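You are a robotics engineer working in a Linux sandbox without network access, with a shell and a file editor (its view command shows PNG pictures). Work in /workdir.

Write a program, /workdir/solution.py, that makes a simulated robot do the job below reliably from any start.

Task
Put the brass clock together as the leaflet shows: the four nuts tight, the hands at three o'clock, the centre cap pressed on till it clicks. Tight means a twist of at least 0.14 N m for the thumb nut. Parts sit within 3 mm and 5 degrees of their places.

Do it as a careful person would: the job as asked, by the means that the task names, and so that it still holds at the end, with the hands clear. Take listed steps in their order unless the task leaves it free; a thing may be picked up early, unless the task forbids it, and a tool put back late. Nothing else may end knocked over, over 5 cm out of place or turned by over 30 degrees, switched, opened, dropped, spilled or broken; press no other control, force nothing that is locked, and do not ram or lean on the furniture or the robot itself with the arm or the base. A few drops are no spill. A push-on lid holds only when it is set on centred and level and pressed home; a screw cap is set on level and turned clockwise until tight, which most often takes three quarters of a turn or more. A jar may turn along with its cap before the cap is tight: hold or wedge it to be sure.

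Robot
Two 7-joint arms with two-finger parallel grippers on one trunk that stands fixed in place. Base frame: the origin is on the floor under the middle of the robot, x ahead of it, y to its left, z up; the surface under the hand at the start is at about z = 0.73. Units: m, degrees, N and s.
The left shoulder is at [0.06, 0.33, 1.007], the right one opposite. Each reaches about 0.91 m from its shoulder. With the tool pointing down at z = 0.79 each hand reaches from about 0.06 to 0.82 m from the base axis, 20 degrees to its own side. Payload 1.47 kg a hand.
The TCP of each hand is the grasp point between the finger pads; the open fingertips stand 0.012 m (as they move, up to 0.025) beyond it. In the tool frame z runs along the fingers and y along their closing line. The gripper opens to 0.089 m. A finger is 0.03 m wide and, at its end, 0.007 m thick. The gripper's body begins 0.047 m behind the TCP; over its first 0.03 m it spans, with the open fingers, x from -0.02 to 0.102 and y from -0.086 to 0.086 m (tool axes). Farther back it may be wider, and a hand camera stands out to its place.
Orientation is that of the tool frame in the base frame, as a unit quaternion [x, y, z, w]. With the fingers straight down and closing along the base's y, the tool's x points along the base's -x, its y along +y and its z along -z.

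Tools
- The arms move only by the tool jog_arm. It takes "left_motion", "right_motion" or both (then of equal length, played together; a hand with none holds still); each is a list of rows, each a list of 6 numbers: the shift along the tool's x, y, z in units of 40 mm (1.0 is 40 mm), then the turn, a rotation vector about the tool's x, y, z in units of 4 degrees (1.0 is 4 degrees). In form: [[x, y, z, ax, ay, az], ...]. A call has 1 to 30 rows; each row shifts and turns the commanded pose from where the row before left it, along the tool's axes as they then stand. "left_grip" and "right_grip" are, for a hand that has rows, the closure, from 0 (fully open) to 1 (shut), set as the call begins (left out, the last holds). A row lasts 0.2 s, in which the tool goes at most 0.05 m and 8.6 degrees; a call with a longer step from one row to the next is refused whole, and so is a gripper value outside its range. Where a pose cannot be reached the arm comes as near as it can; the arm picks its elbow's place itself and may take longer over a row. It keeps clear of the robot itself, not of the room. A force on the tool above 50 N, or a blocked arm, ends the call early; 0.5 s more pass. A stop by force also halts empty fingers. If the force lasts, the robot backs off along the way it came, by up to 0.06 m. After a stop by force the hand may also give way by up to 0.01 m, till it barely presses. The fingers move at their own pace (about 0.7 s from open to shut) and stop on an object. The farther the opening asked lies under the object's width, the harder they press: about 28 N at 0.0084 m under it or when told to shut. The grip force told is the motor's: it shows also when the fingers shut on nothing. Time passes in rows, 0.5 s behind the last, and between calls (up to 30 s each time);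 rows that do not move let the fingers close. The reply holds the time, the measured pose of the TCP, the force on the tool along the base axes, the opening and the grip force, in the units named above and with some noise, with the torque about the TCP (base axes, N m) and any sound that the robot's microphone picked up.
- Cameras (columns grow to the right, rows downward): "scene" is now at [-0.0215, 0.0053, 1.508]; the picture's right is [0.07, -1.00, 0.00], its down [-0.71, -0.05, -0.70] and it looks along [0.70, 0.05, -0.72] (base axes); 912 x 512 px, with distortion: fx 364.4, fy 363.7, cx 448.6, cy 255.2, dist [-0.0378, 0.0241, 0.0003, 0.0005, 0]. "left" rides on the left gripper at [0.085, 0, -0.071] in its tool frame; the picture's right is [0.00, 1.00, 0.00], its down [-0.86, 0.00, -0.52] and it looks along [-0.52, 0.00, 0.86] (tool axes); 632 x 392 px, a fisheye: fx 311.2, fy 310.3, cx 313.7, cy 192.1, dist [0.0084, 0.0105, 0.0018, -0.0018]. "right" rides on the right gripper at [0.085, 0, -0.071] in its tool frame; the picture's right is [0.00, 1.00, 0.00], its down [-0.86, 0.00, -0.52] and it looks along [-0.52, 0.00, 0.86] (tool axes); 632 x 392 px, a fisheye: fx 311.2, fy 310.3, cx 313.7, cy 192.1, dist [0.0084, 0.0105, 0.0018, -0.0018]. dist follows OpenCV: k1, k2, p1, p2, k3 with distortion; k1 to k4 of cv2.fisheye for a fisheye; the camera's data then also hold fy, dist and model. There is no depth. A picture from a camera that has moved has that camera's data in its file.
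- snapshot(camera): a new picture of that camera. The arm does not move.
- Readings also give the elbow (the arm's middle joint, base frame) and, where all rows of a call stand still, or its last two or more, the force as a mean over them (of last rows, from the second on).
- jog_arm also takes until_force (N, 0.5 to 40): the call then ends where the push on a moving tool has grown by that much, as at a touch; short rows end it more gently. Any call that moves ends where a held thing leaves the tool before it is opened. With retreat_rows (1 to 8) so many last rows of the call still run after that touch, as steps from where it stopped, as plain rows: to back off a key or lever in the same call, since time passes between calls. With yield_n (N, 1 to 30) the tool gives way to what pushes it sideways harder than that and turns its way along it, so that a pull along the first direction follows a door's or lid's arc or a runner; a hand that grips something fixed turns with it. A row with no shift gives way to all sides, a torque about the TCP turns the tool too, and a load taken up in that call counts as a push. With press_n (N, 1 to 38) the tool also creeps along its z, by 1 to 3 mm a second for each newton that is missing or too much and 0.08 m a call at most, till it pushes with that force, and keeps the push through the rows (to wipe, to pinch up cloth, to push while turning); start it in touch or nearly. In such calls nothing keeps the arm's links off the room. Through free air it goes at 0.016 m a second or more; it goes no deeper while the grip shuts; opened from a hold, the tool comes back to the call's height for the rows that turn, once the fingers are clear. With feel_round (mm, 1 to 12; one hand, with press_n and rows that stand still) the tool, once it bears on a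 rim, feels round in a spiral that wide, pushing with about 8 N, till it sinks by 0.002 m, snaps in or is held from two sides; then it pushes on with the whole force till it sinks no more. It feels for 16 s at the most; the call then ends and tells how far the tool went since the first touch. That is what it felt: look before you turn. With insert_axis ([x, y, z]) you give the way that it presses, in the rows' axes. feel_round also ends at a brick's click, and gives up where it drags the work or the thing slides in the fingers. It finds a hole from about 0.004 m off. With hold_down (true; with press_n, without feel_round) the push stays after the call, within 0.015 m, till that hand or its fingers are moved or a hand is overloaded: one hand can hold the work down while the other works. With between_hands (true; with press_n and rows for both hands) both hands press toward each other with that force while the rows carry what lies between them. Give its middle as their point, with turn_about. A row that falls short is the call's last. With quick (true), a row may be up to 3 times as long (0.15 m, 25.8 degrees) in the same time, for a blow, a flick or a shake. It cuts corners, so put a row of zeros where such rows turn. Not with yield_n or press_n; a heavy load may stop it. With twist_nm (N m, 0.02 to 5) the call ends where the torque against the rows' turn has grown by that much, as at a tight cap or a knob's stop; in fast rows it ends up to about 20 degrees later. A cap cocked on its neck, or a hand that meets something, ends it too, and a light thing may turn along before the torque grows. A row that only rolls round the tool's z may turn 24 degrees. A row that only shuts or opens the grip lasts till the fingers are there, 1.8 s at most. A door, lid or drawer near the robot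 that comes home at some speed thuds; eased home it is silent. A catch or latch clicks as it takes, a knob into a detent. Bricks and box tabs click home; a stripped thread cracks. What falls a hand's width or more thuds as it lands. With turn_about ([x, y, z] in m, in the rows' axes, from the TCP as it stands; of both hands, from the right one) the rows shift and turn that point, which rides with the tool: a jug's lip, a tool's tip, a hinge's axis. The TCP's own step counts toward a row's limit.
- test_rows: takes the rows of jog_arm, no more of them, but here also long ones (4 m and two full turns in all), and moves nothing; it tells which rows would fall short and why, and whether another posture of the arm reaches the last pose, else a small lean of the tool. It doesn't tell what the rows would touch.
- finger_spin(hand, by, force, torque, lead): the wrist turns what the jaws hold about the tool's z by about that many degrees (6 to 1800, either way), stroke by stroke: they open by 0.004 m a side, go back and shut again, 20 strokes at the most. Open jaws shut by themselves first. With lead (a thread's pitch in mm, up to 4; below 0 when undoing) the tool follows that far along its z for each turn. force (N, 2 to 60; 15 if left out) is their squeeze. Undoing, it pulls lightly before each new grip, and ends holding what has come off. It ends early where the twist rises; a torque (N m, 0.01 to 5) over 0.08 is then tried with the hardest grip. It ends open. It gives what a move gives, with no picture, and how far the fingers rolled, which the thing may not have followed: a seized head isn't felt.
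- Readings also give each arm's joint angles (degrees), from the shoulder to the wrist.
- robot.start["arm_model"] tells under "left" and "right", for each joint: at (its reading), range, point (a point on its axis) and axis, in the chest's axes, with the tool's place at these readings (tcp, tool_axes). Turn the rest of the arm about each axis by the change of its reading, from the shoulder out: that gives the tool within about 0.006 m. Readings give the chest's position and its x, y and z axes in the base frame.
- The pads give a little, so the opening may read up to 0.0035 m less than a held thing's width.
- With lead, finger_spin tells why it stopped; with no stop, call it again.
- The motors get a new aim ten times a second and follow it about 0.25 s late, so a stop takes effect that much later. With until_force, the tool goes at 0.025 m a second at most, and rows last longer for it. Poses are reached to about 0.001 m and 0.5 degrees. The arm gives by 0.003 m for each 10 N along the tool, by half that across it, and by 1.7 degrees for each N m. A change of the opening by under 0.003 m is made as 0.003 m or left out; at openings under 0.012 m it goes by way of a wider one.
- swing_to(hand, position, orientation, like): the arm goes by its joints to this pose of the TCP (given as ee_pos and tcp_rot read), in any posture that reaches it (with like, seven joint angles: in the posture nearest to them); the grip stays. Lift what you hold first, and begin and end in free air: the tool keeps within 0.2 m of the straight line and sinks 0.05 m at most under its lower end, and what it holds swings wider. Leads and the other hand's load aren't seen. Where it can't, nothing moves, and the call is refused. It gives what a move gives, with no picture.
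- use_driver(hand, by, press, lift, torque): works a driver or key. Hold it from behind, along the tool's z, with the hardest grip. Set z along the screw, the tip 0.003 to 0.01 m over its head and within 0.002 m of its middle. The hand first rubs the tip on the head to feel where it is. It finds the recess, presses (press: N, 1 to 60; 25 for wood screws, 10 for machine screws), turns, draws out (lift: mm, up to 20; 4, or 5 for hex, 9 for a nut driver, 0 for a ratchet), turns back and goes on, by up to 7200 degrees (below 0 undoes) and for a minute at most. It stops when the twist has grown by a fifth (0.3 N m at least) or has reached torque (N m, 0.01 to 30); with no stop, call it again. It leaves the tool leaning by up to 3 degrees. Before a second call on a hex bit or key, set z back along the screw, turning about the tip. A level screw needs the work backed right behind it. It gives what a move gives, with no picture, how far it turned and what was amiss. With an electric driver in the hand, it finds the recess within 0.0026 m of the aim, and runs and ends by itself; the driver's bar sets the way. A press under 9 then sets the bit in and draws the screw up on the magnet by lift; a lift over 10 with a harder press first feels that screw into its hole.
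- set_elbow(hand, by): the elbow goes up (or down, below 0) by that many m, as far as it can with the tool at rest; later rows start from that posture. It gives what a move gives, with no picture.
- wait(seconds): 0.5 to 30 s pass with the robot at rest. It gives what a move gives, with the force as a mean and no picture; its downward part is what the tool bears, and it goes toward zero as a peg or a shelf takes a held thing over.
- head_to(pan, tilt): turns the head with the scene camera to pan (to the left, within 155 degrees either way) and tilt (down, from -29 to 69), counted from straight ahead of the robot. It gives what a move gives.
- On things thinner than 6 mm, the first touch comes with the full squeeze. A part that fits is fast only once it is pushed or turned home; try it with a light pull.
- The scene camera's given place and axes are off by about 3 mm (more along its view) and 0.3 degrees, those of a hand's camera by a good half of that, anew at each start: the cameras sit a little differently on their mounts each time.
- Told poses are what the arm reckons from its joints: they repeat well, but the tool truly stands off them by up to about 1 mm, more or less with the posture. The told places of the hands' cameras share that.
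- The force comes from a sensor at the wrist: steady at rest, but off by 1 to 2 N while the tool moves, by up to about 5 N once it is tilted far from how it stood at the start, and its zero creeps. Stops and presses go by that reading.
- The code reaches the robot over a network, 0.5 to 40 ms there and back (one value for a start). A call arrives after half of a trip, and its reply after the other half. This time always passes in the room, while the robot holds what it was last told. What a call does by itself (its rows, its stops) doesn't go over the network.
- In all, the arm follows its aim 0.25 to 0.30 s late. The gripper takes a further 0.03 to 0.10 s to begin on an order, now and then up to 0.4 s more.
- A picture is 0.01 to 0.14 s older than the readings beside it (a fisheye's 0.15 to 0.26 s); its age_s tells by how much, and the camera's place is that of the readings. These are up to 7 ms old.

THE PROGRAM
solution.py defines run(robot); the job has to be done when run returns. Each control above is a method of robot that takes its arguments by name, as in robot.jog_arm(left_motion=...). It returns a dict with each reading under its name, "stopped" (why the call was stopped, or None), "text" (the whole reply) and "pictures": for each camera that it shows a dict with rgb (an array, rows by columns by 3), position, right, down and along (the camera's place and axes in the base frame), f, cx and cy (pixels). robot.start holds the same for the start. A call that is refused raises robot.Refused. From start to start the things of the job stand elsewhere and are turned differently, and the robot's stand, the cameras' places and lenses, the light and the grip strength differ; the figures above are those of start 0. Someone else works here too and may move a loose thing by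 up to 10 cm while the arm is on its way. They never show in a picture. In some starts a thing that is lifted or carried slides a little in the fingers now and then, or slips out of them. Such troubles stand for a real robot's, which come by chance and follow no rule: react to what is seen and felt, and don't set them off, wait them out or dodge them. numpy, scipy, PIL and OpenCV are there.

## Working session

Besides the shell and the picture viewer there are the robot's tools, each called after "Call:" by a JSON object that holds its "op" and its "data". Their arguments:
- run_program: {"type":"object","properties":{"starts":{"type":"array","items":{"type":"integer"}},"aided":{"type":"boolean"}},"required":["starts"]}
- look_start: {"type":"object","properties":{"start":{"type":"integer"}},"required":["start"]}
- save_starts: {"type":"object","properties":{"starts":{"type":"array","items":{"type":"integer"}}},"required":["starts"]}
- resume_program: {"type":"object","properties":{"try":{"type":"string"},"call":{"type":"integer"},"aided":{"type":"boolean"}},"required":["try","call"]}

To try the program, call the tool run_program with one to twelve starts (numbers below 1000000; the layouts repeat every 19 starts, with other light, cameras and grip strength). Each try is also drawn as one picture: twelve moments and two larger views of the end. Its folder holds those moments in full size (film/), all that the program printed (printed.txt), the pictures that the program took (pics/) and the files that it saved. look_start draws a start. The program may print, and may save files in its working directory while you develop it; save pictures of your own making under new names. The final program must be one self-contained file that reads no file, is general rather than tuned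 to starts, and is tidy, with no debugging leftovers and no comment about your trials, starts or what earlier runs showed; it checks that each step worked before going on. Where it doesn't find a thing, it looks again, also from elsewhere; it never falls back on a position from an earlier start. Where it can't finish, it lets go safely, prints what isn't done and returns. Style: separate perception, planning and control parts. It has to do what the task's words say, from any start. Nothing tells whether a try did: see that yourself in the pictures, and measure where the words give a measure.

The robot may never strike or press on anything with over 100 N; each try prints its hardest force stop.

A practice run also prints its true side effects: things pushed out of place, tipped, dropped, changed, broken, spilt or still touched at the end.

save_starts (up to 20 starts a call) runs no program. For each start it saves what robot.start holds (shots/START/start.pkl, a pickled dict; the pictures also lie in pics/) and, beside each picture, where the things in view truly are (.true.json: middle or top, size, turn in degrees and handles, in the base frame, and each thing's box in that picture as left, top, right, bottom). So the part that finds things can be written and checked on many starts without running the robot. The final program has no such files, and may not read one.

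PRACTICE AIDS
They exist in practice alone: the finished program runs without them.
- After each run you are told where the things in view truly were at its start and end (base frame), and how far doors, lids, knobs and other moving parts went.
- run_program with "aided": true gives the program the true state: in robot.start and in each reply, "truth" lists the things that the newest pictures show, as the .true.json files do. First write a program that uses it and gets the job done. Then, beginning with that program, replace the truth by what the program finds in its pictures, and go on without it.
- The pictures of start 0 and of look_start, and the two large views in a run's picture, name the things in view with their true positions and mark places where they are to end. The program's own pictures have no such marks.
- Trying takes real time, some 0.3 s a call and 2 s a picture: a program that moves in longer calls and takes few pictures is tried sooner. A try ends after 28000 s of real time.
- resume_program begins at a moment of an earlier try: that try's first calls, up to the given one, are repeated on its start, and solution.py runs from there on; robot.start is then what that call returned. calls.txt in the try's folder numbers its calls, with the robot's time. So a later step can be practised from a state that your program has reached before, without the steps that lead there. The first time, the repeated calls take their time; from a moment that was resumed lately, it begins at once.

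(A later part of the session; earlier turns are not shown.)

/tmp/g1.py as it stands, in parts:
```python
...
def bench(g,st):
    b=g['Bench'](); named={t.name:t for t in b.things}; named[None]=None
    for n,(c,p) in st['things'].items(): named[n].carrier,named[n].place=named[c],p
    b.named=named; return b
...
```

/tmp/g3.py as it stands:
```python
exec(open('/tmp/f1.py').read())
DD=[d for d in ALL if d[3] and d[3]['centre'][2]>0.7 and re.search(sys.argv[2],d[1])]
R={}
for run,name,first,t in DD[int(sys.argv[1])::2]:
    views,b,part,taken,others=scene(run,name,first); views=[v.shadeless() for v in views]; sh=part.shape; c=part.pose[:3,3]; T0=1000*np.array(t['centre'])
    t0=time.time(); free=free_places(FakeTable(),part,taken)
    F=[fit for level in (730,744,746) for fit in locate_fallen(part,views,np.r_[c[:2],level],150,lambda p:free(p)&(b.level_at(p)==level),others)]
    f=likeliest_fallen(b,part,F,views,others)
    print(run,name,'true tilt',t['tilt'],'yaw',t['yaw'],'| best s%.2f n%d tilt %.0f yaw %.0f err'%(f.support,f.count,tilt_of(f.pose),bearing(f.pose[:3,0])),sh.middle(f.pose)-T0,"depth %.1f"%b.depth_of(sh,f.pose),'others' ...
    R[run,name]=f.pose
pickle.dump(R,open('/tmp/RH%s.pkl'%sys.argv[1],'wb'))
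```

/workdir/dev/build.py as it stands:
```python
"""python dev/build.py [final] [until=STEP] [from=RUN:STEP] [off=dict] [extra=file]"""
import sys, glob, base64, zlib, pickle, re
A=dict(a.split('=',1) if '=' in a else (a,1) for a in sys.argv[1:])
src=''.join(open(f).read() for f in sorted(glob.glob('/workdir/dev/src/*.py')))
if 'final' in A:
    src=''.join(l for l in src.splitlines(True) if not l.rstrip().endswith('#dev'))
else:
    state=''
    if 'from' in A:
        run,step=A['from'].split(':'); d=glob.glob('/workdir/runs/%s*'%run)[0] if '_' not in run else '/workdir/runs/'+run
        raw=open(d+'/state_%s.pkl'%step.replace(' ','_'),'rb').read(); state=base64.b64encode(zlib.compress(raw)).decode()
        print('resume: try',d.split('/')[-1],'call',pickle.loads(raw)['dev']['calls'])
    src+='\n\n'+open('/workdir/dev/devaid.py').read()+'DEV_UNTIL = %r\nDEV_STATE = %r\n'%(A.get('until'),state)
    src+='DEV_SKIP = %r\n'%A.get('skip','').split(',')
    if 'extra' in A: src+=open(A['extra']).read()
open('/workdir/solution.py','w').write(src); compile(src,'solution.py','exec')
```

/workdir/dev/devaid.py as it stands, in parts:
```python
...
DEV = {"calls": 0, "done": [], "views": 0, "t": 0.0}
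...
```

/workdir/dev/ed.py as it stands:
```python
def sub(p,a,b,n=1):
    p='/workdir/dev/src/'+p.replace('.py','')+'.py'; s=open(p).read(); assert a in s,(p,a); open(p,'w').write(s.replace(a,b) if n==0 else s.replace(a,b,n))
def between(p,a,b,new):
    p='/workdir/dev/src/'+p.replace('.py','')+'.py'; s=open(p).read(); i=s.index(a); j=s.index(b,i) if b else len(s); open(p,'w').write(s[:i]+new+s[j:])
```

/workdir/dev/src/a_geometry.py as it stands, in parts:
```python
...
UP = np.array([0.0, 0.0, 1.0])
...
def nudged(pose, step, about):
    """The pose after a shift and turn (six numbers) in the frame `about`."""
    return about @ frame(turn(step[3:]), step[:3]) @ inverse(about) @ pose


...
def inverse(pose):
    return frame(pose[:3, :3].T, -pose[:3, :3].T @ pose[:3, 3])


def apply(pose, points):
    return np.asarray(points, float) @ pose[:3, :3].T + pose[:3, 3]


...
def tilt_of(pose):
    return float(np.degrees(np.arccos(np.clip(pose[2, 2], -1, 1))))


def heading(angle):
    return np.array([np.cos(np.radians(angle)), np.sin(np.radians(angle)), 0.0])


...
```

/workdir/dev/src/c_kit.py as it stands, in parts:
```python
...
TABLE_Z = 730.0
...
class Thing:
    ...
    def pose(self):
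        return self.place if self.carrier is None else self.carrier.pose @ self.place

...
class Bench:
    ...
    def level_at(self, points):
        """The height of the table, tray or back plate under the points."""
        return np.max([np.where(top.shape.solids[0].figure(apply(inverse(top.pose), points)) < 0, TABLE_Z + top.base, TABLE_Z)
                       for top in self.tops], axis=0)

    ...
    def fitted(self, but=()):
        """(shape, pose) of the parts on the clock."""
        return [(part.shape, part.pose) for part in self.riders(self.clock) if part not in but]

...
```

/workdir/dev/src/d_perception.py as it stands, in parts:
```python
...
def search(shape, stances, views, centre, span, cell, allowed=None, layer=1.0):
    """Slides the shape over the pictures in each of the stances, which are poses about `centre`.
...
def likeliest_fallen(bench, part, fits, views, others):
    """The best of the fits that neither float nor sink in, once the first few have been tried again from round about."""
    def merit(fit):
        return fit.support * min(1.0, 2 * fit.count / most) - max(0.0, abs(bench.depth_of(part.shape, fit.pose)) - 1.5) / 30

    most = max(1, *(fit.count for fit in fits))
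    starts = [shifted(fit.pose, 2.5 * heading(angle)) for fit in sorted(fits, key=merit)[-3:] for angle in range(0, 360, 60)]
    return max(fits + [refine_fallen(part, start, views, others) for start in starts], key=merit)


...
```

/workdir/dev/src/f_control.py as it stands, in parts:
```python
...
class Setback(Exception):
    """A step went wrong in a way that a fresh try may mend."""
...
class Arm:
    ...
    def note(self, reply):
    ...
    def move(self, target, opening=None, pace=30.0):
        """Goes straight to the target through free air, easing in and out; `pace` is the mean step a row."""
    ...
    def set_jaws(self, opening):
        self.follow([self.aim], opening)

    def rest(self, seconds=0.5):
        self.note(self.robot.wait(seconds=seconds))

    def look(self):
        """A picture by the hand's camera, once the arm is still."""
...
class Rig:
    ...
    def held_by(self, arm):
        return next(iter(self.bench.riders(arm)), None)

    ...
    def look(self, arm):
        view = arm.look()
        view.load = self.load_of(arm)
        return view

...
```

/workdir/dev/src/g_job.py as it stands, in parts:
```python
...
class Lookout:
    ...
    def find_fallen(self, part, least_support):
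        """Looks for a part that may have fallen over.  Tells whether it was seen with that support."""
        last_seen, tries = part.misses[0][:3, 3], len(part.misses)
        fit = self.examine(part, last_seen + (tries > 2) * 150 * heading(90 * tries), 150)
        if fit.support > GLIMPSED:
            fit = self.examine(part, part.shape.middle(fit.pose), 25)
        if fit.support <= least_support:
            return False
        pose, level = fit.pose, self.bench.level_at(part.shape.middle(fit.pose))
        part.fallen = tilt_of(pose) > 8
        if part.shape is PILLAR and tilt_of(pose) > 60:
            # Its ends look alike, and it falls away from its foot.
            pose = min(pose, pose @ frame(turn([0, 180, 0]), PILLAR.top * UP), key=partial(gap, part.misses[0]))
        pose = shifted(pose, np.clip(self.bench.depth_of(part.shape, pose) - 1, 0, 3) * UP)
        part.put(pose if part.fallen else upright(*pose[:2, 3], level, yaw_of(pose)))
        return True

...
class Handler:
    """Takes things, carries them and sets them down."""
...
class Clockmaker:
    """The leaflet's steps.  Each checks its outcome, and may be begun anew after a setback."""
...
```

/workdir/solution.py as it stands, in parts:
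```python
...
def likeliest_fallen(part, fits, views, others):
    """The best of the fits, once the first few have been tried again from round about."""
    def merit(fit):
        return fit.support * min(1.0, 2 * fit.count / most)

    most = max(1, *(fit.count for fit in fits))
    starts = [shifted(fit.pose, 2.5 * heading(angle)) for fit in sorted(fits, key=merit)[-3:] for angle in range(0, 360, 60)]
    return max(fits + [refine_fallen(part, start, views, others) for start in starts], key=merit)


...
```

```bash
cd /workdir && cat > /tmp/e1.py <<'E'
exec(open('/workdir/dev/ed.py').read())
between('c_kit','    def level_at(self, points):','    def fitted(','''    def level_at(self, points, inset=0.0):
        """The height of the table under the points, or of the tray or back plate whose rim is more than `inset` away."""
        return np.max([TABLE_Z + top.base * (top.shape.solids[0].figure(apply(inverse(top.pose), points)) < -inset)
                       for top in self.tops], axis=0)

    def depth_of(self, shape, pose):
        """How far a shape at that pose would reach into the level under it."""
        cloud = apply(pose, shape.cloud)
        return float(np.max(self.level_at(cloud, 3.0) - cloud[:, 2]))

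''')
E
python /tmp/e1.py && (OMP_NUM_THREADS=1 python /tmp/g3.py 0 'hand|wheel|anchor|barrel|pillar' > /tmp/o0 2>&1 &  OMP_NUM_THREADS=1 python /tmp/g3.py 1 'hand|wheel|anchor|barrel|pillar' > /tmp/o1 2>&1; wait); cat /tmp/o0 /tmp/o1 | sed 's/others.*//'
```

```text
(23, 15) escape wheel true tilt 0 yaw -78.0 | best s0.75 n354 tilt 1 yaw 110 err [-0.03  0.61  0.  ] depth -0.5 
(23, 15) large wheel true tilt 135 yaw 20.0 | best s0.70 n455 tilt 135 yaw 170 err [0.35 0.11 0.78] depth -0.6 
(23, 15) hour hand true tilt 180 yaw -118.0 | best s1.00 n226 tilt 177 yaw 151 err [12.66 -7.19 -0.75] depth 0.8 
(23, 15) pillar 4 true tilt 90 yaw 178.0 | best s0.92 n224 tilt 88 yaw -97 err [-0.69 -0.33 -0.42] depth 2.0 
(23, 15) pillar 3 true tilt 90 yaw -113.0 | best s0.93 n217 tilt 89 yaw 113 err [-0.31 -0.27 -0.09] depth 1.4 
(23, 20) escape wheel true tilt 42 yaw -134.0 | best s0.72 n382 tilt 42 yaw 100 err [0.12 0.3  0.66] depth 0.9 
(23, 20) large wheel true tilt 0 yaw -65.0 | best s0.92 n483 tilt 1 yaw 20 err [ 0.5  -0.16  0.37] depth -0.9 
(23, 20) hour wheel true tilt 180 yaw -60.0 | best s0.83 n267 tilt 175 yaw 50 err [ 1.41 -0.68  3.22] depth -2.9 
(23, 20) minute hand true tilt 0 yaw -99.0 | best s0.91 n161 tilt 174 yaw -9 err [-20.84   5.59  -5.3 ] depth 5.7 
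(23, 20) pillar 1 true tilt 90 yaw -36.0 | best s0.82 n207 tilt 86 yaw -138 err [-0.17  1.95 -1.94] depth 4.2 
(23, 27) anchor true tilt 120 yaw 149.0 | best s0.76 n468 tilt 120 yaw 149 err [ 1.04 -1.09 -0.32] depth 2.9 
(23, 27) large wheel true tilt 56 yaw -77.0 | best s0.72 n508 tilt 56 yaw 50 err [ 0.14 -0.19  0.74] depth -0.2 
(23, 27) hour wheel true tilt 127 yaw -84.0 | best s0.53 n199 tilt 154 yaw 149 err [-114.81 -134.28   -1.56] depth 1.3 
(23, 27) minute hand true tilt 180 yaw -16.0 | best s0.96 n337 tilt 177 yaw -106 err [ 6.25 20.89 -0.86] depth 0.9 
(23, 27) pillar 1 true tilt 90 yaw -47.0 | best s0.94 n233 tilt 88 yaw -108 err [ 0.4  -0.38 -0.18] depth 1.8 
(23, 28) anchor true tilt 120 yaw -5.0 | best s0.71 n298 tilt 119 yaw -5 err [-2.78  1.33 -0.05] depth 3.0 
(23, 28) barrel true tilt 0 yaw -84.0 | best s0.79 n600 tilt 0 yaw -130 err [-0.18  0.42  0.17] depth -0.7 
(23, 28) medium wheel true tilt 142 yaw 57.0 | best s0.78 n249 tilt 143 yaw 160 err [-1.58 -0.25  1.9 ] depth -2.0 
(23, 28) hour hand true tilt 180 yaw 136.0 | best s0.97 n234 tilt 170 yaw 46 err [-10.56 -11.12   0.29] depth 0.6 
(23, 28) pillar 4 true tilt 90 yaw -21.0 | best s0.88 n228 tilt 89 yaw -110 err [ 0.31  0.09 -0.1 ] depth 1.5 
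(23, 28) pillar 3 true tilt 90 yaw -32.0 | best s0.90 n227 tilt 89 yaw -121 err [ 0.09 -0.64  0.01] depth 1.4 
(23, 15) barrel true tilt 126 yaw 118.0 | best s0.57 n465 tilt 130 yaw 90 err [ 0.19  0.88 -0.2 ] depth 1.0 
(23, 15) medium wheel true tilt 142 yaw -126.0 | best s0.63 n448 tilt 141 yaw 119 err [0.32 1.35 1.95] depth -1.6 
(23, 15) minute hand true tilt 0 yaw -86.0 | best s0.83 n320 tilt 7 yaw 3 err [-22.09  -1.12  -0.41] depth 0.9 
(23, 15) pillar 1 true tilt 88 yaw 14.0 | best s0.93 n216 tilt 86 yaw 108 err [-0.03 -0.52 -0.34] depth 1.9 
(23, 20) anchor true tilt 101 yaw 72.0 | best s0.71 n486 tilt 101 yaw 71 err [-1.14 -6.56 -0.44] depth -0.6 
(23, 20) barrel true tilt 0 yaw -89.0 | best s0.87 n600 tilt 0 yaw 50 err [0.63 0.32 0.07] depth -0.6 
(23, 20) medium wheel true tilt 59 yaw -80.0 | best s0.76 n478 tilt 59 yaw 20 err [ 0.79 -0.28  0.73] depth -0.0 
(23, 20) hour hand true tilt 180 yaw 51.0 | best s0.95 n217 tilt 170 yaw -39 err [-11.55  11.06  -2.34] depth 3.2 
(23, 20) pillar 4 true tilt 0 yaw -79.0 | best s0.90 n168 tilt 0 yaw -70 err [ 0.46  1.91 -3.01] depth 3.0 
(23, 20) pillar 3 true tilt 0 yaw -107.0 | best s0.91 n156 tilt 13 yaw 59 err [-4.74  0.85 -2.95] depth 4.1 
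(23, 27) barrel true tilt 26 yaw -66.0 | best s0.71 n557 tilt 25 yaw 99 err [0.33 0.28 1.18] depth -0.9 
(23, 27) medium wheel true tilt 59 yaw -79.0 | best s0.77 n474 tilt 59 yaw 20 err [1.04 0.95 1.07] depth -0.2 
(23, 27) hour hand true tilt 0 yaw -88.0 | best s0.99 n132 tilt 163 yaw 1 err [-15.82  -1.23  -2.97] depth 6.8 
(23, 27) pillar 4 true tilt 90 yaw -11.0 | best s0.93 n189 tilt 95 yaw 88 err [ 0.87 -0.37  0.97] depth 2.0 
(23, 27) pillar 3 true tilt 110 yaw 133.0 | best s0.88 n288 tilt 71 yaw -139 err [ 1.02 -0.54 -1.16] depth 1.0 
(23, 28) escape wheel true tilt 41 yaw -123.0 | best s0.64 n387 tilt 40 yaw 130 err [-0.32  0.3   0.37] depth 1.1 
(23, 28) large wheel true tilt 48 yaw -93.0 | best s0.66 n523 tilt 50 yaw 170 err [-0.63  0.44  0.25] depth 0.5 
(23, 28) hour wheel true tilt 127 yaw 59.0 | best s0.75 n261 tilt 126 yaw 80 err [-0.11  2.18  2.1 ] depth -1.3 
(23, 28) minute hand true tilt 180 yaw 75.0 | best s0.96 n333 tilt 175 yaw -15 err [-20.97   5.49   0.19] depth 0.1 
(23, 28) pillar 1 true tilt 90 yaw -113.0 | best s0.87 n265 tilt 94 yaw -41 err [0.13 0.47 0.62] depth 1.9 
```

```bash
cd /workdir && cat > /tmp/e1.py <<'E'
exec(open('/workdir/dev/ed.py').read())
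sub('d_perception','''    """The best of the fits that neither float nor sink in, once the first few have been tried again from round about."""
    def merit(fit):
        return fit.support * min(1.0, 2 * fit.count / most) - max(0.0, abs(bench.depth_of(part.shape, fit.pose)) - 1.5) / 30
''','''    """The best of the fits, once the first few have been tried again from round about."""
    def merit(fit):
        off_level = max(0.0, abs(bench.depth_of(part.shape, fit.pose) - 0.5) - 1.5)
        return fit.support * min(1.0, 2 * fit.count / most) - off_level / 30 + 0.03 * (tilt_of(fit.pose) < 8)
''')
sub('g_job','np.clip(self.bench.depth_of(part.shape, pose) - 1, 0, 3)','np.clip(self.bench.depth_of(part.shape, pose) - 1.5, 0, 3)')
E
python /tmp/e1.py
cat > dev/x_drop2.py <<'E'

DROP_RATE = RATE
_lift, _dropped = Handler.lift, set()
def _dropping_lift(self, arm):
    _lift(self, arm)
    part = self.rig.held_by(arm)
    if part is None or part.name in _dropped or not re.search(PATTERN, part.name): return
    _dropped.add(part.name)
    rng = np.random.default_rng([int(abs(x) * 10) for x in part.pose[:2, 3]])
    if rng.uniform() > DROP_RATE: return
    off = rng.uniform(1.0, 3.5) * heading(rng.uniform(0, 360))
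    arm.move(nudged(arm.aim, [*off, *rng.normal(0, 1.5, 2), 0], part.pose))
    arm.set_jaws(part.grip.width + 10)
    arm.set_jaws(0)
    arm.rest(1.0)
    self.rig.look(arm)
    note("DROP", part.name, off, [(np.round(1000 * np.array(t["centre"])).tolist(), t["tilt"]) for t in DEV.get("truth") or [] if part.name in t["name"]])
    raise Setback("dropped for the test")
Handler.lift = _dropping_lift
_attempt = Clockmaker.attempt
def _going_on(self, step):
    if not _attempt(self, step):
        note("GAVE UP")
        _attempt(self, self.clear_away)
    return True
Clockmaker.attempt = _going_on
E
mk(){ sed "s/= RATE/= $1/; s/PATTERN/'$2'/" dev/x_drop2.py > /tmp/x.py; }; mk 1.0 'anchor|wheel|barrel|pillar|hand'; python dev/build.py until=large_wheel extra=/tmp/x.py
```

```text
(no output)
```

Call:
{"op": "run_program", "data": {"starts": [29,30], "aided": true}}

```text
start 29: the program ran to its end; ended at 2024 s after 979 calls; force stops 0; side effects: none; picture: runs/024_start29/film.png
truly, at the start (base frame, m): clock back plate middle [0.735, 0.058, 0.783], turned -106.0 degrees; spring barrel middle [0.831, 0.396, 0.767], turned -122.0 degrees; escape wheel middle [0.704, 0.369, 0.767], turned -122.0 degrees; clock anchor middle [0.751, 0.443, 0.767], turned -122.0 degrees; large clock wheel middle [0.781, 0.315, 0.767], turned -122.0 degrees; medium clock wheel middle [0.735, 0.243, 0.767], turned -122.0 degrees; hour wheel middle [0.662, 0.301, 0.752], turned -122.0 degrees; clock pillar middle [0.653, -0.142, 0.767], turned -94.0 degrees; clock pillar middle [0.651, -0.187, 0.767], turned -94.0 degrees; clock pillar middle [0.648, -0.232, 0.767], turned -94.0 degrees; clock pillar middle [0.645, -0.277, 0.767], turned -94.0 degrees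; hour hand middle [0.622, -0.325, 0.748], turned -94.0 degrees; minute hand middle [0.626, -0.366, 0.748], turned -94.0 degrees; clock front plate middle [0.789, -0.124, 0.752], turned -92.0 degrees; clock dial middle [0.762, -0.296, 0.739], turned -77.0 degrees; thumb nut middle [0.595, -0.139, 0.75], turned -94.0 degrees
truly, at the end (base frame, m): clock back plate middle [0.624, 0.003, 0.783], turned -88.0 degrees; spring barrel middle [0.585, 0.019, 0.769], turned 114.0 degrees; escape wheel middle [0.642, 0.129, 0.753], turned 122.0 degrees; clock anchor middle [0.627, 0.404, 0.74], turned -65.0 degrees; large clock wheel middle [0.616, 0.003, 0.769], turned -135.0 degrees; medium clock wheel middle [0.735, 0.243, 0.767], turned -122.0 degrees; hour wheel middle [0.662, 0.301, 0.752], turned -122.0 degrees; clock pillar middle [0.653, -0.142, 0.767], turned -94.0 degrees; clock pillar middle [0.651, -0.187, 0.767], turned -94.0 degrees; clock pillar middle [0.648, -0.232, 0.767], turned -94.0 degrees; clock pillar middle [0.645, -0.277, 0.767], turned -94.0 degrees; hour hand middle [0.622, -0.325, 0.748], turned -94.0 degrees; minute hand middle [0.626, -0.366, 0.748], turned -94.0 degrees; clock front plate middle [0.789, -0.124, 0.752], turned -92.0 degrees; clock dial middle [0.762, -0.296, 0.739], turned -77.0 degrees; thumb nut middle [0.595, -0.139, 0.75], turned -94.0 degrees
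Setback: dropped for the test
Setback: the anchor is not where it was
Setback: the anchor is not where it was
Setback: the anchor is not where it was
Setback: the anchor is not where it was
Setback: the anchor is not where it was
Setback: the anchor is not where it was
Setback: the anchor is not where it was
Setback: the anchor is not where it was
Setback: the anchor is not where it was
Setback: dropped for the test
Setback: the left arm fell short of its target
Setback: the left arm fell short of its target
Setback: the left arm fell short of its target
Setback: the left arm fell short of its target
Setback: the left arm fell short of its target
Setback: the left arm fell short of its target
Setback: the left arm fell short of its target
Setback: the left arm fell short of its target
Setback: the left arm fell short of its target
Setback: dropped for the test
Setback: the left arm fell short of its target
Setback: the left arm fell short of its target
Setback: the left arm fell short of its target
Setback: the left arm fell short of its target
Setback: the left arm fell short of its target
Setback: the left arm fell short of its target
Setback: the barrel is not where it was
Setback: dropped for the test
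The clock is together.

start 30: the program ran to its end; ended at 1151 s after 596 calls; force stops 0; side effects: skel anchor on the floor; picture: runs/024_start30/film.png
truly, at the start (base frame, m): clock back plate middle [0.712, 0.041, 0.783], turned -99.0 degrees; spring barrel middle [0.699, 0.412, 0.767], turned -85.0 degrees; escape wheel middle [0.615, 0.313, 0.767], turned -85.0 degrees; clock anchor middle [0.606, 0.4, 0.767], turned -85.0 degrees; large clock wheel middle [0.708, 0.317, 0.767], turned -85.0 degrees; medium clock wheel middle [0.716, 0.233, 0.767], turned -85.0 degrees; hour wheel middle [0.622, 0.234, 0.752], turned -85.0 degrees; clock pillar middle [0.643, -0.114, 0.767], turned -91.0 degrees; clock pillar middle [0.642, -0.159, 0.767], turned -91.0 degrees; clock pillar middle [0.642, -0.204, 0.767], turned -91.0 degrees; clock pillar middle [0.641, -0.249, 0.767], turned -91.0 degrees; hour hand middle [0.62, -0.298, 0.748], turned -91.0 degrees; minute hand middle [0.626, -0.339, 0.748], turned -91.0 degrees; clock front plate middle [0.824, -0.141, 0.752], turned -84.0 degrees; clock dial middle [0.766, -0.311, 0.739], turned -74.0 degrees; thumb nut middle [0.585, -0.113, 0.75], turned -91.0 degrees
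truly, at the end (base frame, m): clock back plate middle [0.626, 0.003, 0.783], turned -91.0 degrees; spring barrel middle [0.587, 0.022, 0.769], turned -75.0 degrees; escape wheel middle [0.64, 0.118, 0.753], turned -173.0 degrees; clock anchor middle [0.2, 1.136, 0.01], turned 19.0 degrees; large clock wheel middle [0.641, 0.352, 0.764], turned 81.0 degrees; medium clock wheel middle [0.716, 0.233, 0.767], turned -85.0 degrees; hour wheel middle [0.622, 0.234, 0.752], turned -85.0 degrees; clock pillar middle [0.643, -0.114, 0.767], turned -91.0 degrees; clock pillar middle [0.642, -0.159, 0.767], turned -91.0 degrees; clock pillar middle [0.642, -0.204, 0.767], turned -91.0 degrees; clock pillar middle [0.641, -0.249, 0.767], turned -91.0 degrees; hour hand middle [0.62, -0.298, 0.748], turned -91.0 degrees; minute hand middle [0.626, -0.339, 0.748], turned -91.0 degrees; clock front plate middle [0.824, -0.141, 0.752], turned -84.0 degrees; clock dial middle [0.766, -0.311, 0.739], turned -74.0 degrees; thumb nut middle [0.585, -0.113, 0.75], turned -91.0 degrees
Setback: dropped for the test
Setback: the anchor is not where it was
Setback: the anchor is not where it was
Setback: the left arm fell short of its target
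Setback: the left arm fell short of its target
Setback: the left arm fell short of its target
Setback: the left arm fell short of its target
Setback: the left arm fell short of its target
Setback: the left arm fell short of its target
Setback: the left arm fell short of its target
Setback: dropped for the test
Setback: the escape wheel is not where it was
Setback: the left arm fell short of its target
Setback: the left arm fell short of its target
Setback: the left arm fell short of its target
Setback: the left arm fell short of its target
Setback: the left arm fell short of its target
Setback: the left arm fell short of its target
Setback: the left arm fell short of its target
Setback: the left arm fell short of its target
Setback: dropped for the test
Setback: dropped for the test
Setback: the left arm fell short of its target
Setback: the left arm fell short of its target
Setback: the left arm fell short of its target
Setback: the left arm fell short of its target
Setback: the left arm fell short of its target
Setback: the left arm fell short of its target
Setback: the left arm fell short of its target
Setback: the left arm fell short of its target
Setback: the left arm fell short of its target
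The clock is together.
```

```bash
cd /workdir; sed -n '/calibrate the right/,$p' runs/024_start29/notes.txt | cut -c1-220
```

```text
c79 v12 == done calibrate the right camera t=141
c84 v13 take anchor left yaw -32 lean 0 (752.17 445.55 743.97 yaw -122.38) s0.89 n176 [3.82 2.06 -0.03]
c92 v14   gripped w 9.9 off [-0.29 0.03 -0.07] F [0.30 -0.30 0.10] (752.11 445.81 744.02 yaw -122.22) s0.94 n86 moved [-0.06 0.26 0.02]
c92 v14   in hand [0.15 -0.24 15.36] plan [-0.00 -0.00 15.31]
c96 v14   SOUND heard: thud
c100 v15 DROP anchor [1.39 2.95 0.00] [([751.0, 387.0, 757.0], 120)]
c100 v15 SETBACK dropped for the test
c101 v15 LOST anchor (754.75 442.96 851.89 yaw -122.29 tilt 2.3)
c120 v20 find anchor (745.39 497.13 730.00 yaw -91.85) s0.17 n176 (747.70 388.28 744.00 yaw 150.59) s0.72 n166 (752.17 445.55 744.00 yaw 0.00) s0.00 n0 was (752.17 445.55 744.00 yaw -122.38)
c129 v23   examined anchor (730.70 396.51 761.46 yaw -141.47 tilt 107.2) s0.40 n503 middle [749.65 386.46 754.80] heading -28
c138 v26   examined anchor (735.10 395.89 769.95 yaw -33.84 tilt 119.6) s0.61 n487 middle [751.88 385.93 758.86] heading -31
c142 v27 take anchor left yaw -119 lean 0 (747.48 387.71 744.01 yaw 147.68) s0.41 n175 [-0.22 -0.58 0.01]
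c142 v27 SETBACK the anchor is not where it was
c161 v31 find anchor (744.38 497.19 730.00 yaw -90.19) s0.16 n176 (742.04 391.33 744.00 yaw -87.92) s0.57 n161 (752.17 445.55 744.00 yaw 0.00) s0.00 n0 was (747.70 388.28 744.00 yaw 150.59)
c170 v34   examined anchor (740.79 371.08 760.91 yaw -34.55 tilt 108.6) s0.34 n522 middle [743.96 392.12 753.74] heading 81
c179 v37   examined anchor (734.88 395.91 769.66 yaw -31.24 tilt 119.3) s0.60 n485 middle [751.84 386.13 758.68] heading -30
c182 v38 take anchor left yaw -30 lean 5 (734.77 396.20 769.67 yaw -31.97 tilt 119.3) s0.68 n170 [-0.11 0.29 0.01]
c190 v39   gripped w 9.9 off [-0.29 -0.11 -0.04] F [0.00 -0.30 0.20] (735.00 395.84 769.69 yaw -31.56 tilt 119.3) s0.47 n53 moved [0.23 -0.36 0.03]
c190 v39   in hand [-9.04 0.15 19.20] plan [-9.76 0.00 19.16]
c190 v39 park (611.54 434.45 746.09 yaw 15.21 tilt 59.1)
c195 v39   set down [0.32 -0.11 -0.85] [0.70 0.00 0.70] lean 65 (611.54 434.45 746.09 yaw 15.21 tilt 59.1)
c198 v39 SETBACK the anchor is not where it was
c216 v43 find anchor (575.80 444.60 730.00 yaw -178.73) s0.46 n171 (679.14 367.44 744.00 yaw 12.13) s0.44 n156 (611.54 434.45 744.00 yaw 0.00) s0.00 n0 was (611.54 434.45 746.09 yaw 15.21 tilt 59.1)
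c225 v46   examined anchor (590.84 444.95 741.25 yaw 29.67 tilt 95.1) s0.61 n506 middle [571.86 456.78 739.25] heading 148
c234 v49   examined anchor (589.98 445.30 746.38 yaw 22.56 tilt 102.9) s0.47 n507 middle [570.85 455.93 741.37] heading 151
c237 v50 take anchor left yaw 17 lean -15 (611.54 434.45 746.09 yaw 15.21 tilt 59.1) s0.00 n176 [0.00 0.00 0.00]
c237 v50 SETBACK the anchor is not where it was
c255 v54 find anchor (576.69 452.10 730.00 yaw 105.43) s0.38 n176 (679.59 367.45 744.00 yaw 11.62) s0.52 n157 (611.54 434.45 744.00 yaw 0.00) s0.00 n0 was (611.54 434.45 746.09 yaw 15.21 tilt 59.1)
c264 v57   examined anchor (591.34 445.56 741.31 yaw 32.22 tilt 94.7) s0.61 n515 middle [572.18 457.12 739.48] heading 149
c273 v60   examined anchor (590.87 444.68 742.55 yaw 35.80 tilt 101.8) s0.66 n500 middle [571.66 455.36 737.97] heading 151
c277 v61 take anchor left yaw 151 lean -5 (591.05 444.67 742.54 yaw 36.10 tilt 101.8) s0.67 n190 [0.18 -0.02 -0.01]
c285 v62   gripped w 9.1 off [0.57 0.58 -0.07] F [-0.30 -0.30 -0.20] (591.53 445.23 742.57 yaw 36.27 tilt 101.8) s0.86 n49 moved [0.48 0.56 0.02]
c285 v62   in hand [-2.34 -0.12 23.01] plan [-1.57 0.00 22.93]
c285 v62 park (588.31 398.00 732.39 yaw -104.96 tilt 31.9)
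c291 v62   set down [0.72 -1.14 -0.45] [0.40 0.00 0.50] lean 65 (588.31 398.00 732.39 yaw -104.96 tilt 31.9)
c294 v62 SETBACK the anchor is not where it was
c312 v66 find anchor (611.81 400.47 730.00 yaw -146.50) s0.39 n171 (679.69 372.04 744.00 yaw -102.53) s0.51 n175 (588.31 398.00 744.00 yaw 0.00) s0.00 n0 was (588.31 398.00 732.39 yaw -104.96 tilt 31.9)
c321 v69   examined anchor (602.65 399.44 740.96 yaw -106.34 tilt 99.7) s0.67 n502 middle [624.44 403.33 737.16] heading 10
c330 v72   examined anchor (602.20 400.31 740.53 yaw -104.27 tilt 101.1) s0.72 n514 middle [623.88 404.25 736.20] heading 10
c333 v73 take anchor left yaw 10 lean 5 (602.41 399.21 741.61 yaw -104.50 tilt 101.1) s0.70 n165 [0.21 -1.10 0.00]
c341 v74   gripped w 9.1 off [0.22 -0.59 -0.49] F [-0.50 -0.70 -0.50] (601.72 400.42 741.60 yaw -106.99 tilt 101.1) s0.39 n54 moved [-0.69 1.21 0.00]
c341 v74   in hand [-6.59 0.83 23.74] plan [-5.72 0.00 23.34]
c341 v74 park (585.28 467.86 733.00 yaw -106.83 tilt 41.5)
c346 v74   set down [-0.60 -1.09 -0.88] [0.00 -0.40 0.60] lean 65 (585.28 467.86 733.00 yaw -106.83 tilt 41.5)
c349 v74 SETBACK the anchor is not where it was
c367 v78 find anchor (610.31 470.73 730.00 yaw -51.19) s0.42 n154 (686.12 385.77 744.00 yaw -51.93) s0.52 n155 (585.28 467.86 744.00 yaw 0.00) s0.00 n0 was (585.28 467.86 733.00 yaw -106.83 tilt 41.5)
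c376 v81   examined anchor (599.90 468.06 740.95 yaw -107.20 tilt 99.8) s0.67 n509 middle [621.78 471.34 737.12] heading 9
c385 v84   examined anchor (599.97 467.24 741.03 yaw -107.19 tilt 100.4) s0.70 n507 middle [621.78 470.66 736.98] heading 9
c388 v85 take anchor left yaw 9 lean -5 (599.36 466.89 741.51 yaw -107.50 tilt 100.4) s0.71 n188 [-0.61 -0.35 -0.02]
c396 v86   gripped w 9.1 off [0.08 -0.62 0.40] F [-0.60 -0.90 -0.40] (599.23 466.93 741.55 yaw -106.52 tilt 100.4) s0.67 n55 moved [-0.13 0.05 0.03]
c396 v86   in hand [2.19 -0.06 22.68] plan [2.44 -0.00 23.08]
c396 v86 park (588.83 417.74 732.30 yaw -104.50 tilt 30.5)
c401 v86   set down [0.49 -0.31 -1.46] [0.10 -0.70 0.70] lean 65 (588.83 417.74 732.30 yaw -104.50 tilt 30.5)
c404 v86 SETBACK the anchor is not where it was
c422 v90 find anchor (619.24 420.69 730.00 yaw -57.68) s0.47 n159 (679.47 364.67 744.00 yaw 98.75) s0.39 n175 (588.83 417.74 744.00 yaw 0.00) s0.00 n0 was (588.83 417.74 732.30 yaw -104.50 tilt 30.5)
c431 v93   examined anchor (608.20 421.02 740.55 yaw -109.14 tilt 99.9) s0.65 n508 middle [630.18 423.48 736.71] heading 6
c440 v96   examined anchor (607.92 421.21 741.11 yaw -107.42 tilt 101.3) s0.71 n515 middle [629.81 423.66 736.72] heading 6
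c443 v97 take anchor left yaw 6 lean -5 (607.71 420.16 741.82 yaw -107.82 tilt 101.3) s0.76 n189 [-0.22 -1.05 -0.03]
c451 v98   gripped w 9.1 off [-0.10 -0.52 0.00] F [-0.40 -1.10 -0.50] (607.03 420.74 741.90 yaw -107.78 tilt 101.3) s0.80 n49 moved [-0.68 0.58 0.06]
c451 v98   in hand [1.95 -0.17 23.29] plan [2.42 0.00 23.28]
c451 v98 park (598.52 488.23 732.34 yaw -105.08 tilt 31.2)
c456 v98   set down [-0.57 -0.59 -1.37] [0.40 -0.60 0.40] lean 65 (598.52 488.23 732.34 yaw -105.08 tilt 31.2)
c459 v98 SETBACK the anchor is not where it was
c477 v102 find anchor (628.33 488.35 730.00 yaw -56.39) s0.50 n156 (681.91 389.66 744.00 yaw -55.15) s0.46 n164 (598.52 488.23 744.00 yaw 0.00) s0.00 n0 was (598.52 488.23 732.34 yaw -105.08 tilt 31.2)
c486 v105   examined anchor (617.32 487.92 741.34 yaw -109.79 tilt 100.2) s0.66 n510 middle [639.31 490.11 737.36] heading 6
c495 v108   examined anchor (617.08 488.56 741.03 yaw -108.24 tilt 100.5) s0.68 n491 middle [639.03 490.83 736.94] heading 6
c498 v109 take anchor left yaw 6 lean -5 (616.76 487.64 741.55 yaw -108.29 tilt 100.6) s0.72 n189 [-0.32 -0.92 -0.01]
c506 v110   gripped w 9.1 off [-0.61 -0.78 0.37] F [-0.30 -0.80 -0.10] (616.22 488.12 741.58 yaw -107.64 tilt 100.6) s0.63 n51 moved [-0.53 0.48 0.01]
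c506 v110   in hand [2.58 -0.17 22.77] plan [2.44 0.00 23.11]
c506 v110 park (588.76 458.15 732.30 yaw -104.65 tilt 30.5)
c511 v110   set down [-0.28 -0.23 -1.24] [0.50 -0.50 0.30] lean 65 (588.76 458.15 732.30 yaw -104.65 tilt 30.5)
c514 v110 SETBACK the anchor is not where it was
c532 v114 find anchor (618.06 458.56 730.00 yaw -58.81) s0.41 n159 (677.16 370.24 744.00 yaw 172.18) s0.44 n165 (588.76 458.15 744.00 yaw 0.00) s0.00 n0 was (588.76 458.15 732.30 yaw -104.65 tilt 30.5)
c541 v117   examined anchor (607.29 458.63 740.65 yaw -110.65 tilt 100.2) s0.67 n507 middle [629.31 460.37 736.66] heading 5
c550 v120   examined anchor (607.18 457.73 741.29 yaw -111.80 tilt 100.0) s0.66 n496 middle [629.23 459.41 737.39] heading 4
c553 v121 take anchor left yaw 4 lean -5 (606.77 457.46 741.47 yaw -111.85 tilt 100.0) s0.65 n188 [-0.41 -0.28 0.01]
c561 v122   gripped w 9.1 off [-0.79 -0.40 0.07] F [-0.50 -0.90 -0.10] (605.91 457.62 741.53 yaw -111.89 tilt 100.1) s0.58 n52 moved [-0.86 0.16 0.06]
c561 v122   in hand [2.46 0.14 22.94] plan [2.45 0.00 22.98]
c561 v122 park (589.04 397.87 732.26 yaw -104.99 tilt 29.8)
c566 v122   set down [0.73 -1.25 -0.98] [-0.30 -0.50 0.80] lean 65 (589.04 397.87 732.26 yaw -104.99 tilt 29.8)
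c569 v122 SETBACK the anchor is not where it was
c569 v122 GAVE UP
c576 v123 take escape wheel left yaw -2 lean 0 (703.96 369.37 743.93 yaw -32.00) s0.77 n101 [1.55 -0.58 -0.07]
c584 v124   gripped w 9.1 off [0.11 -0.29 0.06] F [-0.30 -0.70 -0.60] (704.43 369.85 743.98 yaw -32.00) s0.74 n65 moved [0.47 0.48 -0.02]
c584 v124   in hand [0.35 -0.20 20.27] plan [0.00 0.00 20.31]
c588 v124   SOUND heard: thud
c592 v125 DROP escape wheel [-3.20 0.28 0.00] [([694.0, 384.0, 764.0], 42)]
c592 v125 SETBACK dropped for the test
c593 v125 LOST escape wheel (701.51 371.02 851.47 yaw -32.01 tilt 1.8)
c612 v130 find escape wheel (629.96 394.25 730.00 yaw 0.00) s0.17 n108 (691.53 376.24 744.00 yaw 0.00) s0.36 n100 (703.96 369.37 744.00 yaw 0.00) s0.00 n0 was (703.96 369.37 744.00 yaw -32.00)
c621 v133   examined escape wheel (692.45 369.43 747.92 yaw 81.88 tilt 42.8) s0.65 n390 middle [693.28 384.66 764.39] heading 87
c630 v136   examined escape wheel (692.15 369.49 747.32 yaw 81.56 tilt 41.9) s0.67 n390 middle [693.27 384.43 764.04] heading 86
c633 v137 take escape wheel left yaw 86 lean -15 (692.18 369.01 747.38 yaw 82.22 tilt 41.9) s0.69 n129 [0.03 -0.48 0.00]
c641 v138   gripped w 9.9 off [1.63 -0.25 -0.60] F [0.20 -0.50 -0.20] (692.04 368.10 747.41 yaw 83.33 tilt 41.8) s0.76 n49 moved [-0.14 -0.91 0.03]
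c641 v138   in hand [-5.18 -0.35 6.12] plan [-2.64 0.00 5.31]
c641 v138 park (660.00 460.00 730.00 yaw 15.00)
c646 v138   set down [1.38 -0.56 -0.49] [0.20 -0.50 -0.10] lean 27 (660.00 460.00 730.00 yaw 15.00)
c652 v139 take escape wheel left yaw 15 lean 0 (661.38 460.31 730.00 yaw 15.00) s0.78 n99 [1.38 0.31 0.00]
c660 v140   gripped w 9.9 off [-0.12 -0.27 0.60] F [0.10 -0.40 -0.30] (661.58 460.73 730.02 yaw 15.00) s0.69 n67 moved [0.20 0.42 0.02]
c660 v140   in hand [0.43 -0.18 19.69] plan [0.00 0.00 20.31]
c665 v141   hold 0.71 unmoved 0.66 ref 0.69 65 [-0.03 0.06 -0.02] [-0.32 -0.16 0.00]
c665 v141   clock (615.92 3.42 746.27 yaw 1.82) s0.92 n763 [-0.61 0.72 0.27]
c666 v141 SETBACK the left arm fell short of its target
c671 v142   hold 0.71 unmoved 0.69 ref 0.69 65 [-0.04 0.06 -0.05] [-0.34 -0.22 0.00]
c671 v142   clock (616.00 3.25 746.31 yaw 1.88) s0.92 n762 [0.08 -0.17 0.31]
c672 v142 SETBACK the left arm fell short of its target
c677 v143   hold 0.74 unmoved 0.69 ref 0.69 65 [-0.02 0.05 -0.01] [-0.37 -0.03 0.00]
c677 v143   clock (616.07 3.30 746.39 yaw 1.85) s0.93 n765 [0.07 0.04 0.39]
c678 v143 SETBACK the left arm fell short of its target
c683 v144   hold 0.74 unmoved 0.70 ref 0.69 66 [-0.01 0.04 -0.01] [-0.36 -0.24 -0.00]
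c683 v144   clock (615.88 3.26 746.30 yaw 1.81) s0.92 n768 [-0.19 -0.04 0.30]
c684 v144 SETBACK the left arm fell short of its target
c689 v145   hold 0.75 unmoved 0.67 ref 0.69 65 [-0.01 0.05 -0.01] [-0.36 -0.24 0.00]
c689 v145   clock (615.85 3.20 746.38 yaw 1.83) s0.91 n765 [-0.03 -0.06 0.38]
c690 v145 SETBACK the left arm fell short of its target
c695 v146   hold 0.74 unmoved 0.72 ref 0.69 65 [-0.04 0.06 -0.04] [-0.32 -0.24 0.00]
c695 v146   clock (615.95 3.36 746.37 yaw 1.82) s0.92 n765 [0.10 0.17 0.37]
c696 v146 SETBACK the left arm fell short of its target
c701 v147   hold 0.77 unmoved 0.73 ref 0.69 65 [-0.03 0.05 -0.03] [-0.30 -0.17 0.00]
c701 v147   clock (615.90 3.29 746.38 yaw 1.80) s0.92 n765 [-0.04 -0.07 0.38]
c702 v147 SETBACK the left arm fell short of its target
c707 v148   hold 0.77 unmoved 0.72 ref 0.69 65 [-0.02 0.05 -0.02] [-0.36 -0.19 0.00]
c707 v148   clock (615.96 3.28 746.40 yaw 1.82) s0.92 n768 [0.06 -0.02 0.40]
c708 v148 SETBACK the left arm fell short of its target
c713 v149   hold 0.78 unmoved 0.76 ref 0.69 65 [-0.04 0.05 -0.05] [-0.30 -0.19 0.00]
c713 v149   clock (616.00 3.36 746.29 yaw 1.83) s0.93 n765 [0.03 0.09 0.29]
c714 v149 SETBACK the left arm fell short of its target
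c714 v149 GAVE UP
c716 v149 park (640.00 130.00 730.00 yaw -15.00)
c719 v149   set down [1.33 -0.42 0.11] [0.40 -0.70 -0.50] lean -0 (640.00 130.00 730.00 yaw -15.00)
c727 v150 take barrel left yaw -2 lean 18 (830.46 395.99 743.93 yaw -32.00) s0.86 n176 [2.08 -1.02 -0.07]
c735 v151   gripped w 9.1 off [-0.13 -0.62 0.43] F [0.50 -0.70 -0.40] (831.26 396.80 743.90 yaw -32.00) s0.84 n121 moved [0.80 0.81 -0.10]
c735 v151   in hand [0.81 -0.19 18.52] plan [0.00 0.00 18.62]
c739 v151   SOUND heard: thud
c743 v152 DROP barrel [0.05 1.35 0.00] [([873.0, 429.0, 748.0], 127)]
c743 v152 SETBACK dropped for the test
c744 v152 LOST barrel (831.64 397.78 851.78 yaw -32.00 tilt 2.4)
c763 v157 find barrel (881.75 428.94 730.00 yaw 0.00) s0.50 n174 (788.35 309.66 744.00 yaw 0.00) s0.51 n179 (830.46 395.99 744.00 yaw 0.00) s0.00 n0 was (830.46 395.99 744.00 yaw -32.00)
c772 v160   examined barrel (890.88 427.90 761.78 yaw 177.29 tilt 129.4) s0.56 n473 middle [873.54 428.39 747.54] heading 178
c781 v163   examined barrel (891.06 428.51 761.10 yaw -175.55 tilt 129.5) s0.57 n472 middle [873.74 428.92 746.82] heading 179
c784 v164 take barrel left yaw -1 lean 35 (891.12 429.08 761.09 yaw -174.39 tilt 129.5) s0.66 n154 [0.06 0.57 -0.01]
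c792 v165   gripped w 57.3 off [0.08 0.35 0.41] F [0.30 -0.20 -0.10] (891.39 428.94 761.17 yaw -178.24 tilt 129.5) s0.39 n97 moved [0.27 -0.14 0.07]
c792 v165   in hand [-28.33 -2.13 19.97] plan [-28.61 -0.00 20.18]
c792 v165 park (663.96 516.01 749.83 yaw -62.85 tilt 49.6)
c795 v165 SETBACK the left arm fell short of its target
c798 v165 park (663.96 516.01 749.83 yaw -62.85 tilt 49.6)
c799 v165 SETBACK the left arm fell short of its target
c802 v165 park (663.96 516.01 749.83 yaw -62.85 tilt 49.6)
c803 v165 SETBACK the left arm fell short of its target
c805 v165 park (663.96 516.01 749.83 yaw -62.85 tilt 49.6)
c806 v165 SETBACK the left arm fell short of its target
c809 v165 park (663.96 516.01 749.83 yaw -62.85 tilt 49.6)
c810 v165 SETBACK the left arm fell short of its target
c812 v165 park (663.96 516.01 749.83 yaw -62.85 tilt 49.6)
c813 v165 SETBACK the left arm fell short of its target
c816 v165 park (663.96 516.01 749.83 yaw -62.85 tilt 49.6)
c819 v165   set down [4.47 3.71 -3.03] [-0.10 -0.60 -0.30] lean -45 (663.96 516.01 749.83 yaw -62.85 tilt 49.6)
c822 v165 SETBACK the barrel is not where it was
c841 v169 find barrel (659.24 542.03 730.00 yaw -0.00) s0.94 n187 (738.73 458.08 744.00 yaw 0.00) s0.30 n174 (663.96 516.01 744.00 yaw 0.00) s0.00 n0 was (663.96 516.01 749.83 yaw -62.85 tilt 49.6)
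c850 v172   examined barrel (659.42 542.47 730.86 yaw -130.00 tilt 0.7) s0.66 n585 middle [659.68 542.57 753.31] heading 21
c859 v175   examined barrel (659.28 542.30 730.33 yaw -130.00 tilt 1.1) s0.66 n598 middle [659.64 542.56 752.77] heading 35
c862 v176 take barrel left yaw 15 lean -0 (659.89 542.51 730.22 yaw -0.00) s0.85 n187 [0.64 0.49 0.22]
c870 v177   gripped w 9.9 off [0.54 -0.05 -0.30] F [-0.20 -0.60 -0.30] (659.74 542.79 730.09 yaw -0.00) s0.83 n117 moved [-0.15 0.28 0.09]
c870 v177   in hand [-0.59 -0.23 14.53] plan [0.00 0.00 14.31]
c875 v178   hold 0.80 unmoved 0.79 ref 0.83 117 [-0.12 0.03 -0.16] [-0.12 -0.51 -0.00]
c875 v178   clock (615.90 3.54 746.03 yaw 1.87) s0.90 n715 [-0.10 0.17 0.03]
c879 v179   hold 0.83 unmoved 0.83 ref 0.83 117 [0.02 0.03 0.02] [-0.11 -0.24 -0.00]
c879 v179   clock (616.10 3.49 746.03 yaw 1.88) s0.89 n693 [0.20 -0.05 0.03]
c883 v179   sink 3.00 [-0.36 -0.40 0.18] F [0.10 -0.70 -0.30]
c888 v180   clock (616.03 3.63 745.90 yaw 1.87) s0.87 n690 [-0.07 0.14 -0.10]
c888 v180   seated 0.83 181 (0.39 -0.11 1.50 yaw -0.00)
c888 v180 == done put on the barrel t=1854
c891 v181 take large wheel left yaw -2 lean 6 (780.02 315.68 744.21 yaw -32.00) s0.89 n159 [1.97 -0.77 0.21]
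c899 v182   gripped w 9.6 off [0.29 -0.20 0.12] F [-0.20 -0.60 -0.40] (780.30 315.97 743.93 yaw -32.00) s0.73 n94 moved [0.27 0.29 -0.07]
c899 v182   in hand [-0.02 -0.16 18.32] plan [0.00 -0.00 18.34]
c903 v182   SOUND heard: thud
c907 v183 DROP large wheel [-0.24 1.09 0.00] []
c907 v183 SETBACK dropped for the test
c908 v183 LOST large wheel (780.44 316.67 852.58 yaw -32.06 tilt 1.0)
c927 v188 find large wheel (817.13 273.08 730.00 yaw 0.00) s0.06 n159 (778.75 315.67 744.00 yaw -0.00) s0.69 n159 (780.02 315.68 744.00 yaw 0.00) s0.00 n0 was (780.02 315.68 744.00 yaw -32.00)
c936 v191   examined large wheel (780.25 315.66 744.84 yaw -40.00 tilt 0.4) s0.77 n503 middle [780.19 315.52 767.29] heading -114
c945 v194   examined large wheel (779.96 316.20 744.28 yaw 160.00 tilt 1.4) s0.77 n506 middle [780.22 315.71 766.72] heading -62
c948 v195 take large wheel left yaw -5 lean 6 (779.98 315.62 744.18 yaw 160.00) s0.89 n159 [0.02 -0.58 0.18]
c956 v196   gripped w 9.6 off [-0.15 -0.03 0.27] F [-0.50 -0.50 -0.50] (780.39 315.80 743.88 yaw 160.00) s0.80 n96 moved [0.42 0.19 -0.12]
c956 v196   in hand [0.53 -0.24 18.22] plan [0.00 -0.00 18.34]
c961 v197   hold 0.88 unmoved 0.81 ref 0.80 96 [0.20 -0.03 -0.03] [-0.33 -0.09 -0.00]
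c961 v197   clock (615.82 3.26 746.04 yaw 1.82) s0.83 n674 [-0.21 -0.37 0.04]
c965 v198   hold 0.83 unmoved 0.78 ref 0.80 96 [0.11 -0.00 0.03] [-0.27 0.48 -0.00]
c965 v198   clock (615.84 3.32 746.04 yaw 1.81) s0.85 n710 [0.02 0.06 0.04]
c970 v198   sink 3.00 [-0.21 -0.10 -0.27] F [-0.20 -0.80 -0.20]
c975 v199   clock (615.77 3.47 746.07 yaw 1.80) s0.83 n658 [-0.07 0.14 0.07]
c975 v199   seated 0.77 159 (0.19 -0.08 1.74 yaw 0.00)
c975 v199 == done put on the large wheel t=2016
c979 v199 END []
```

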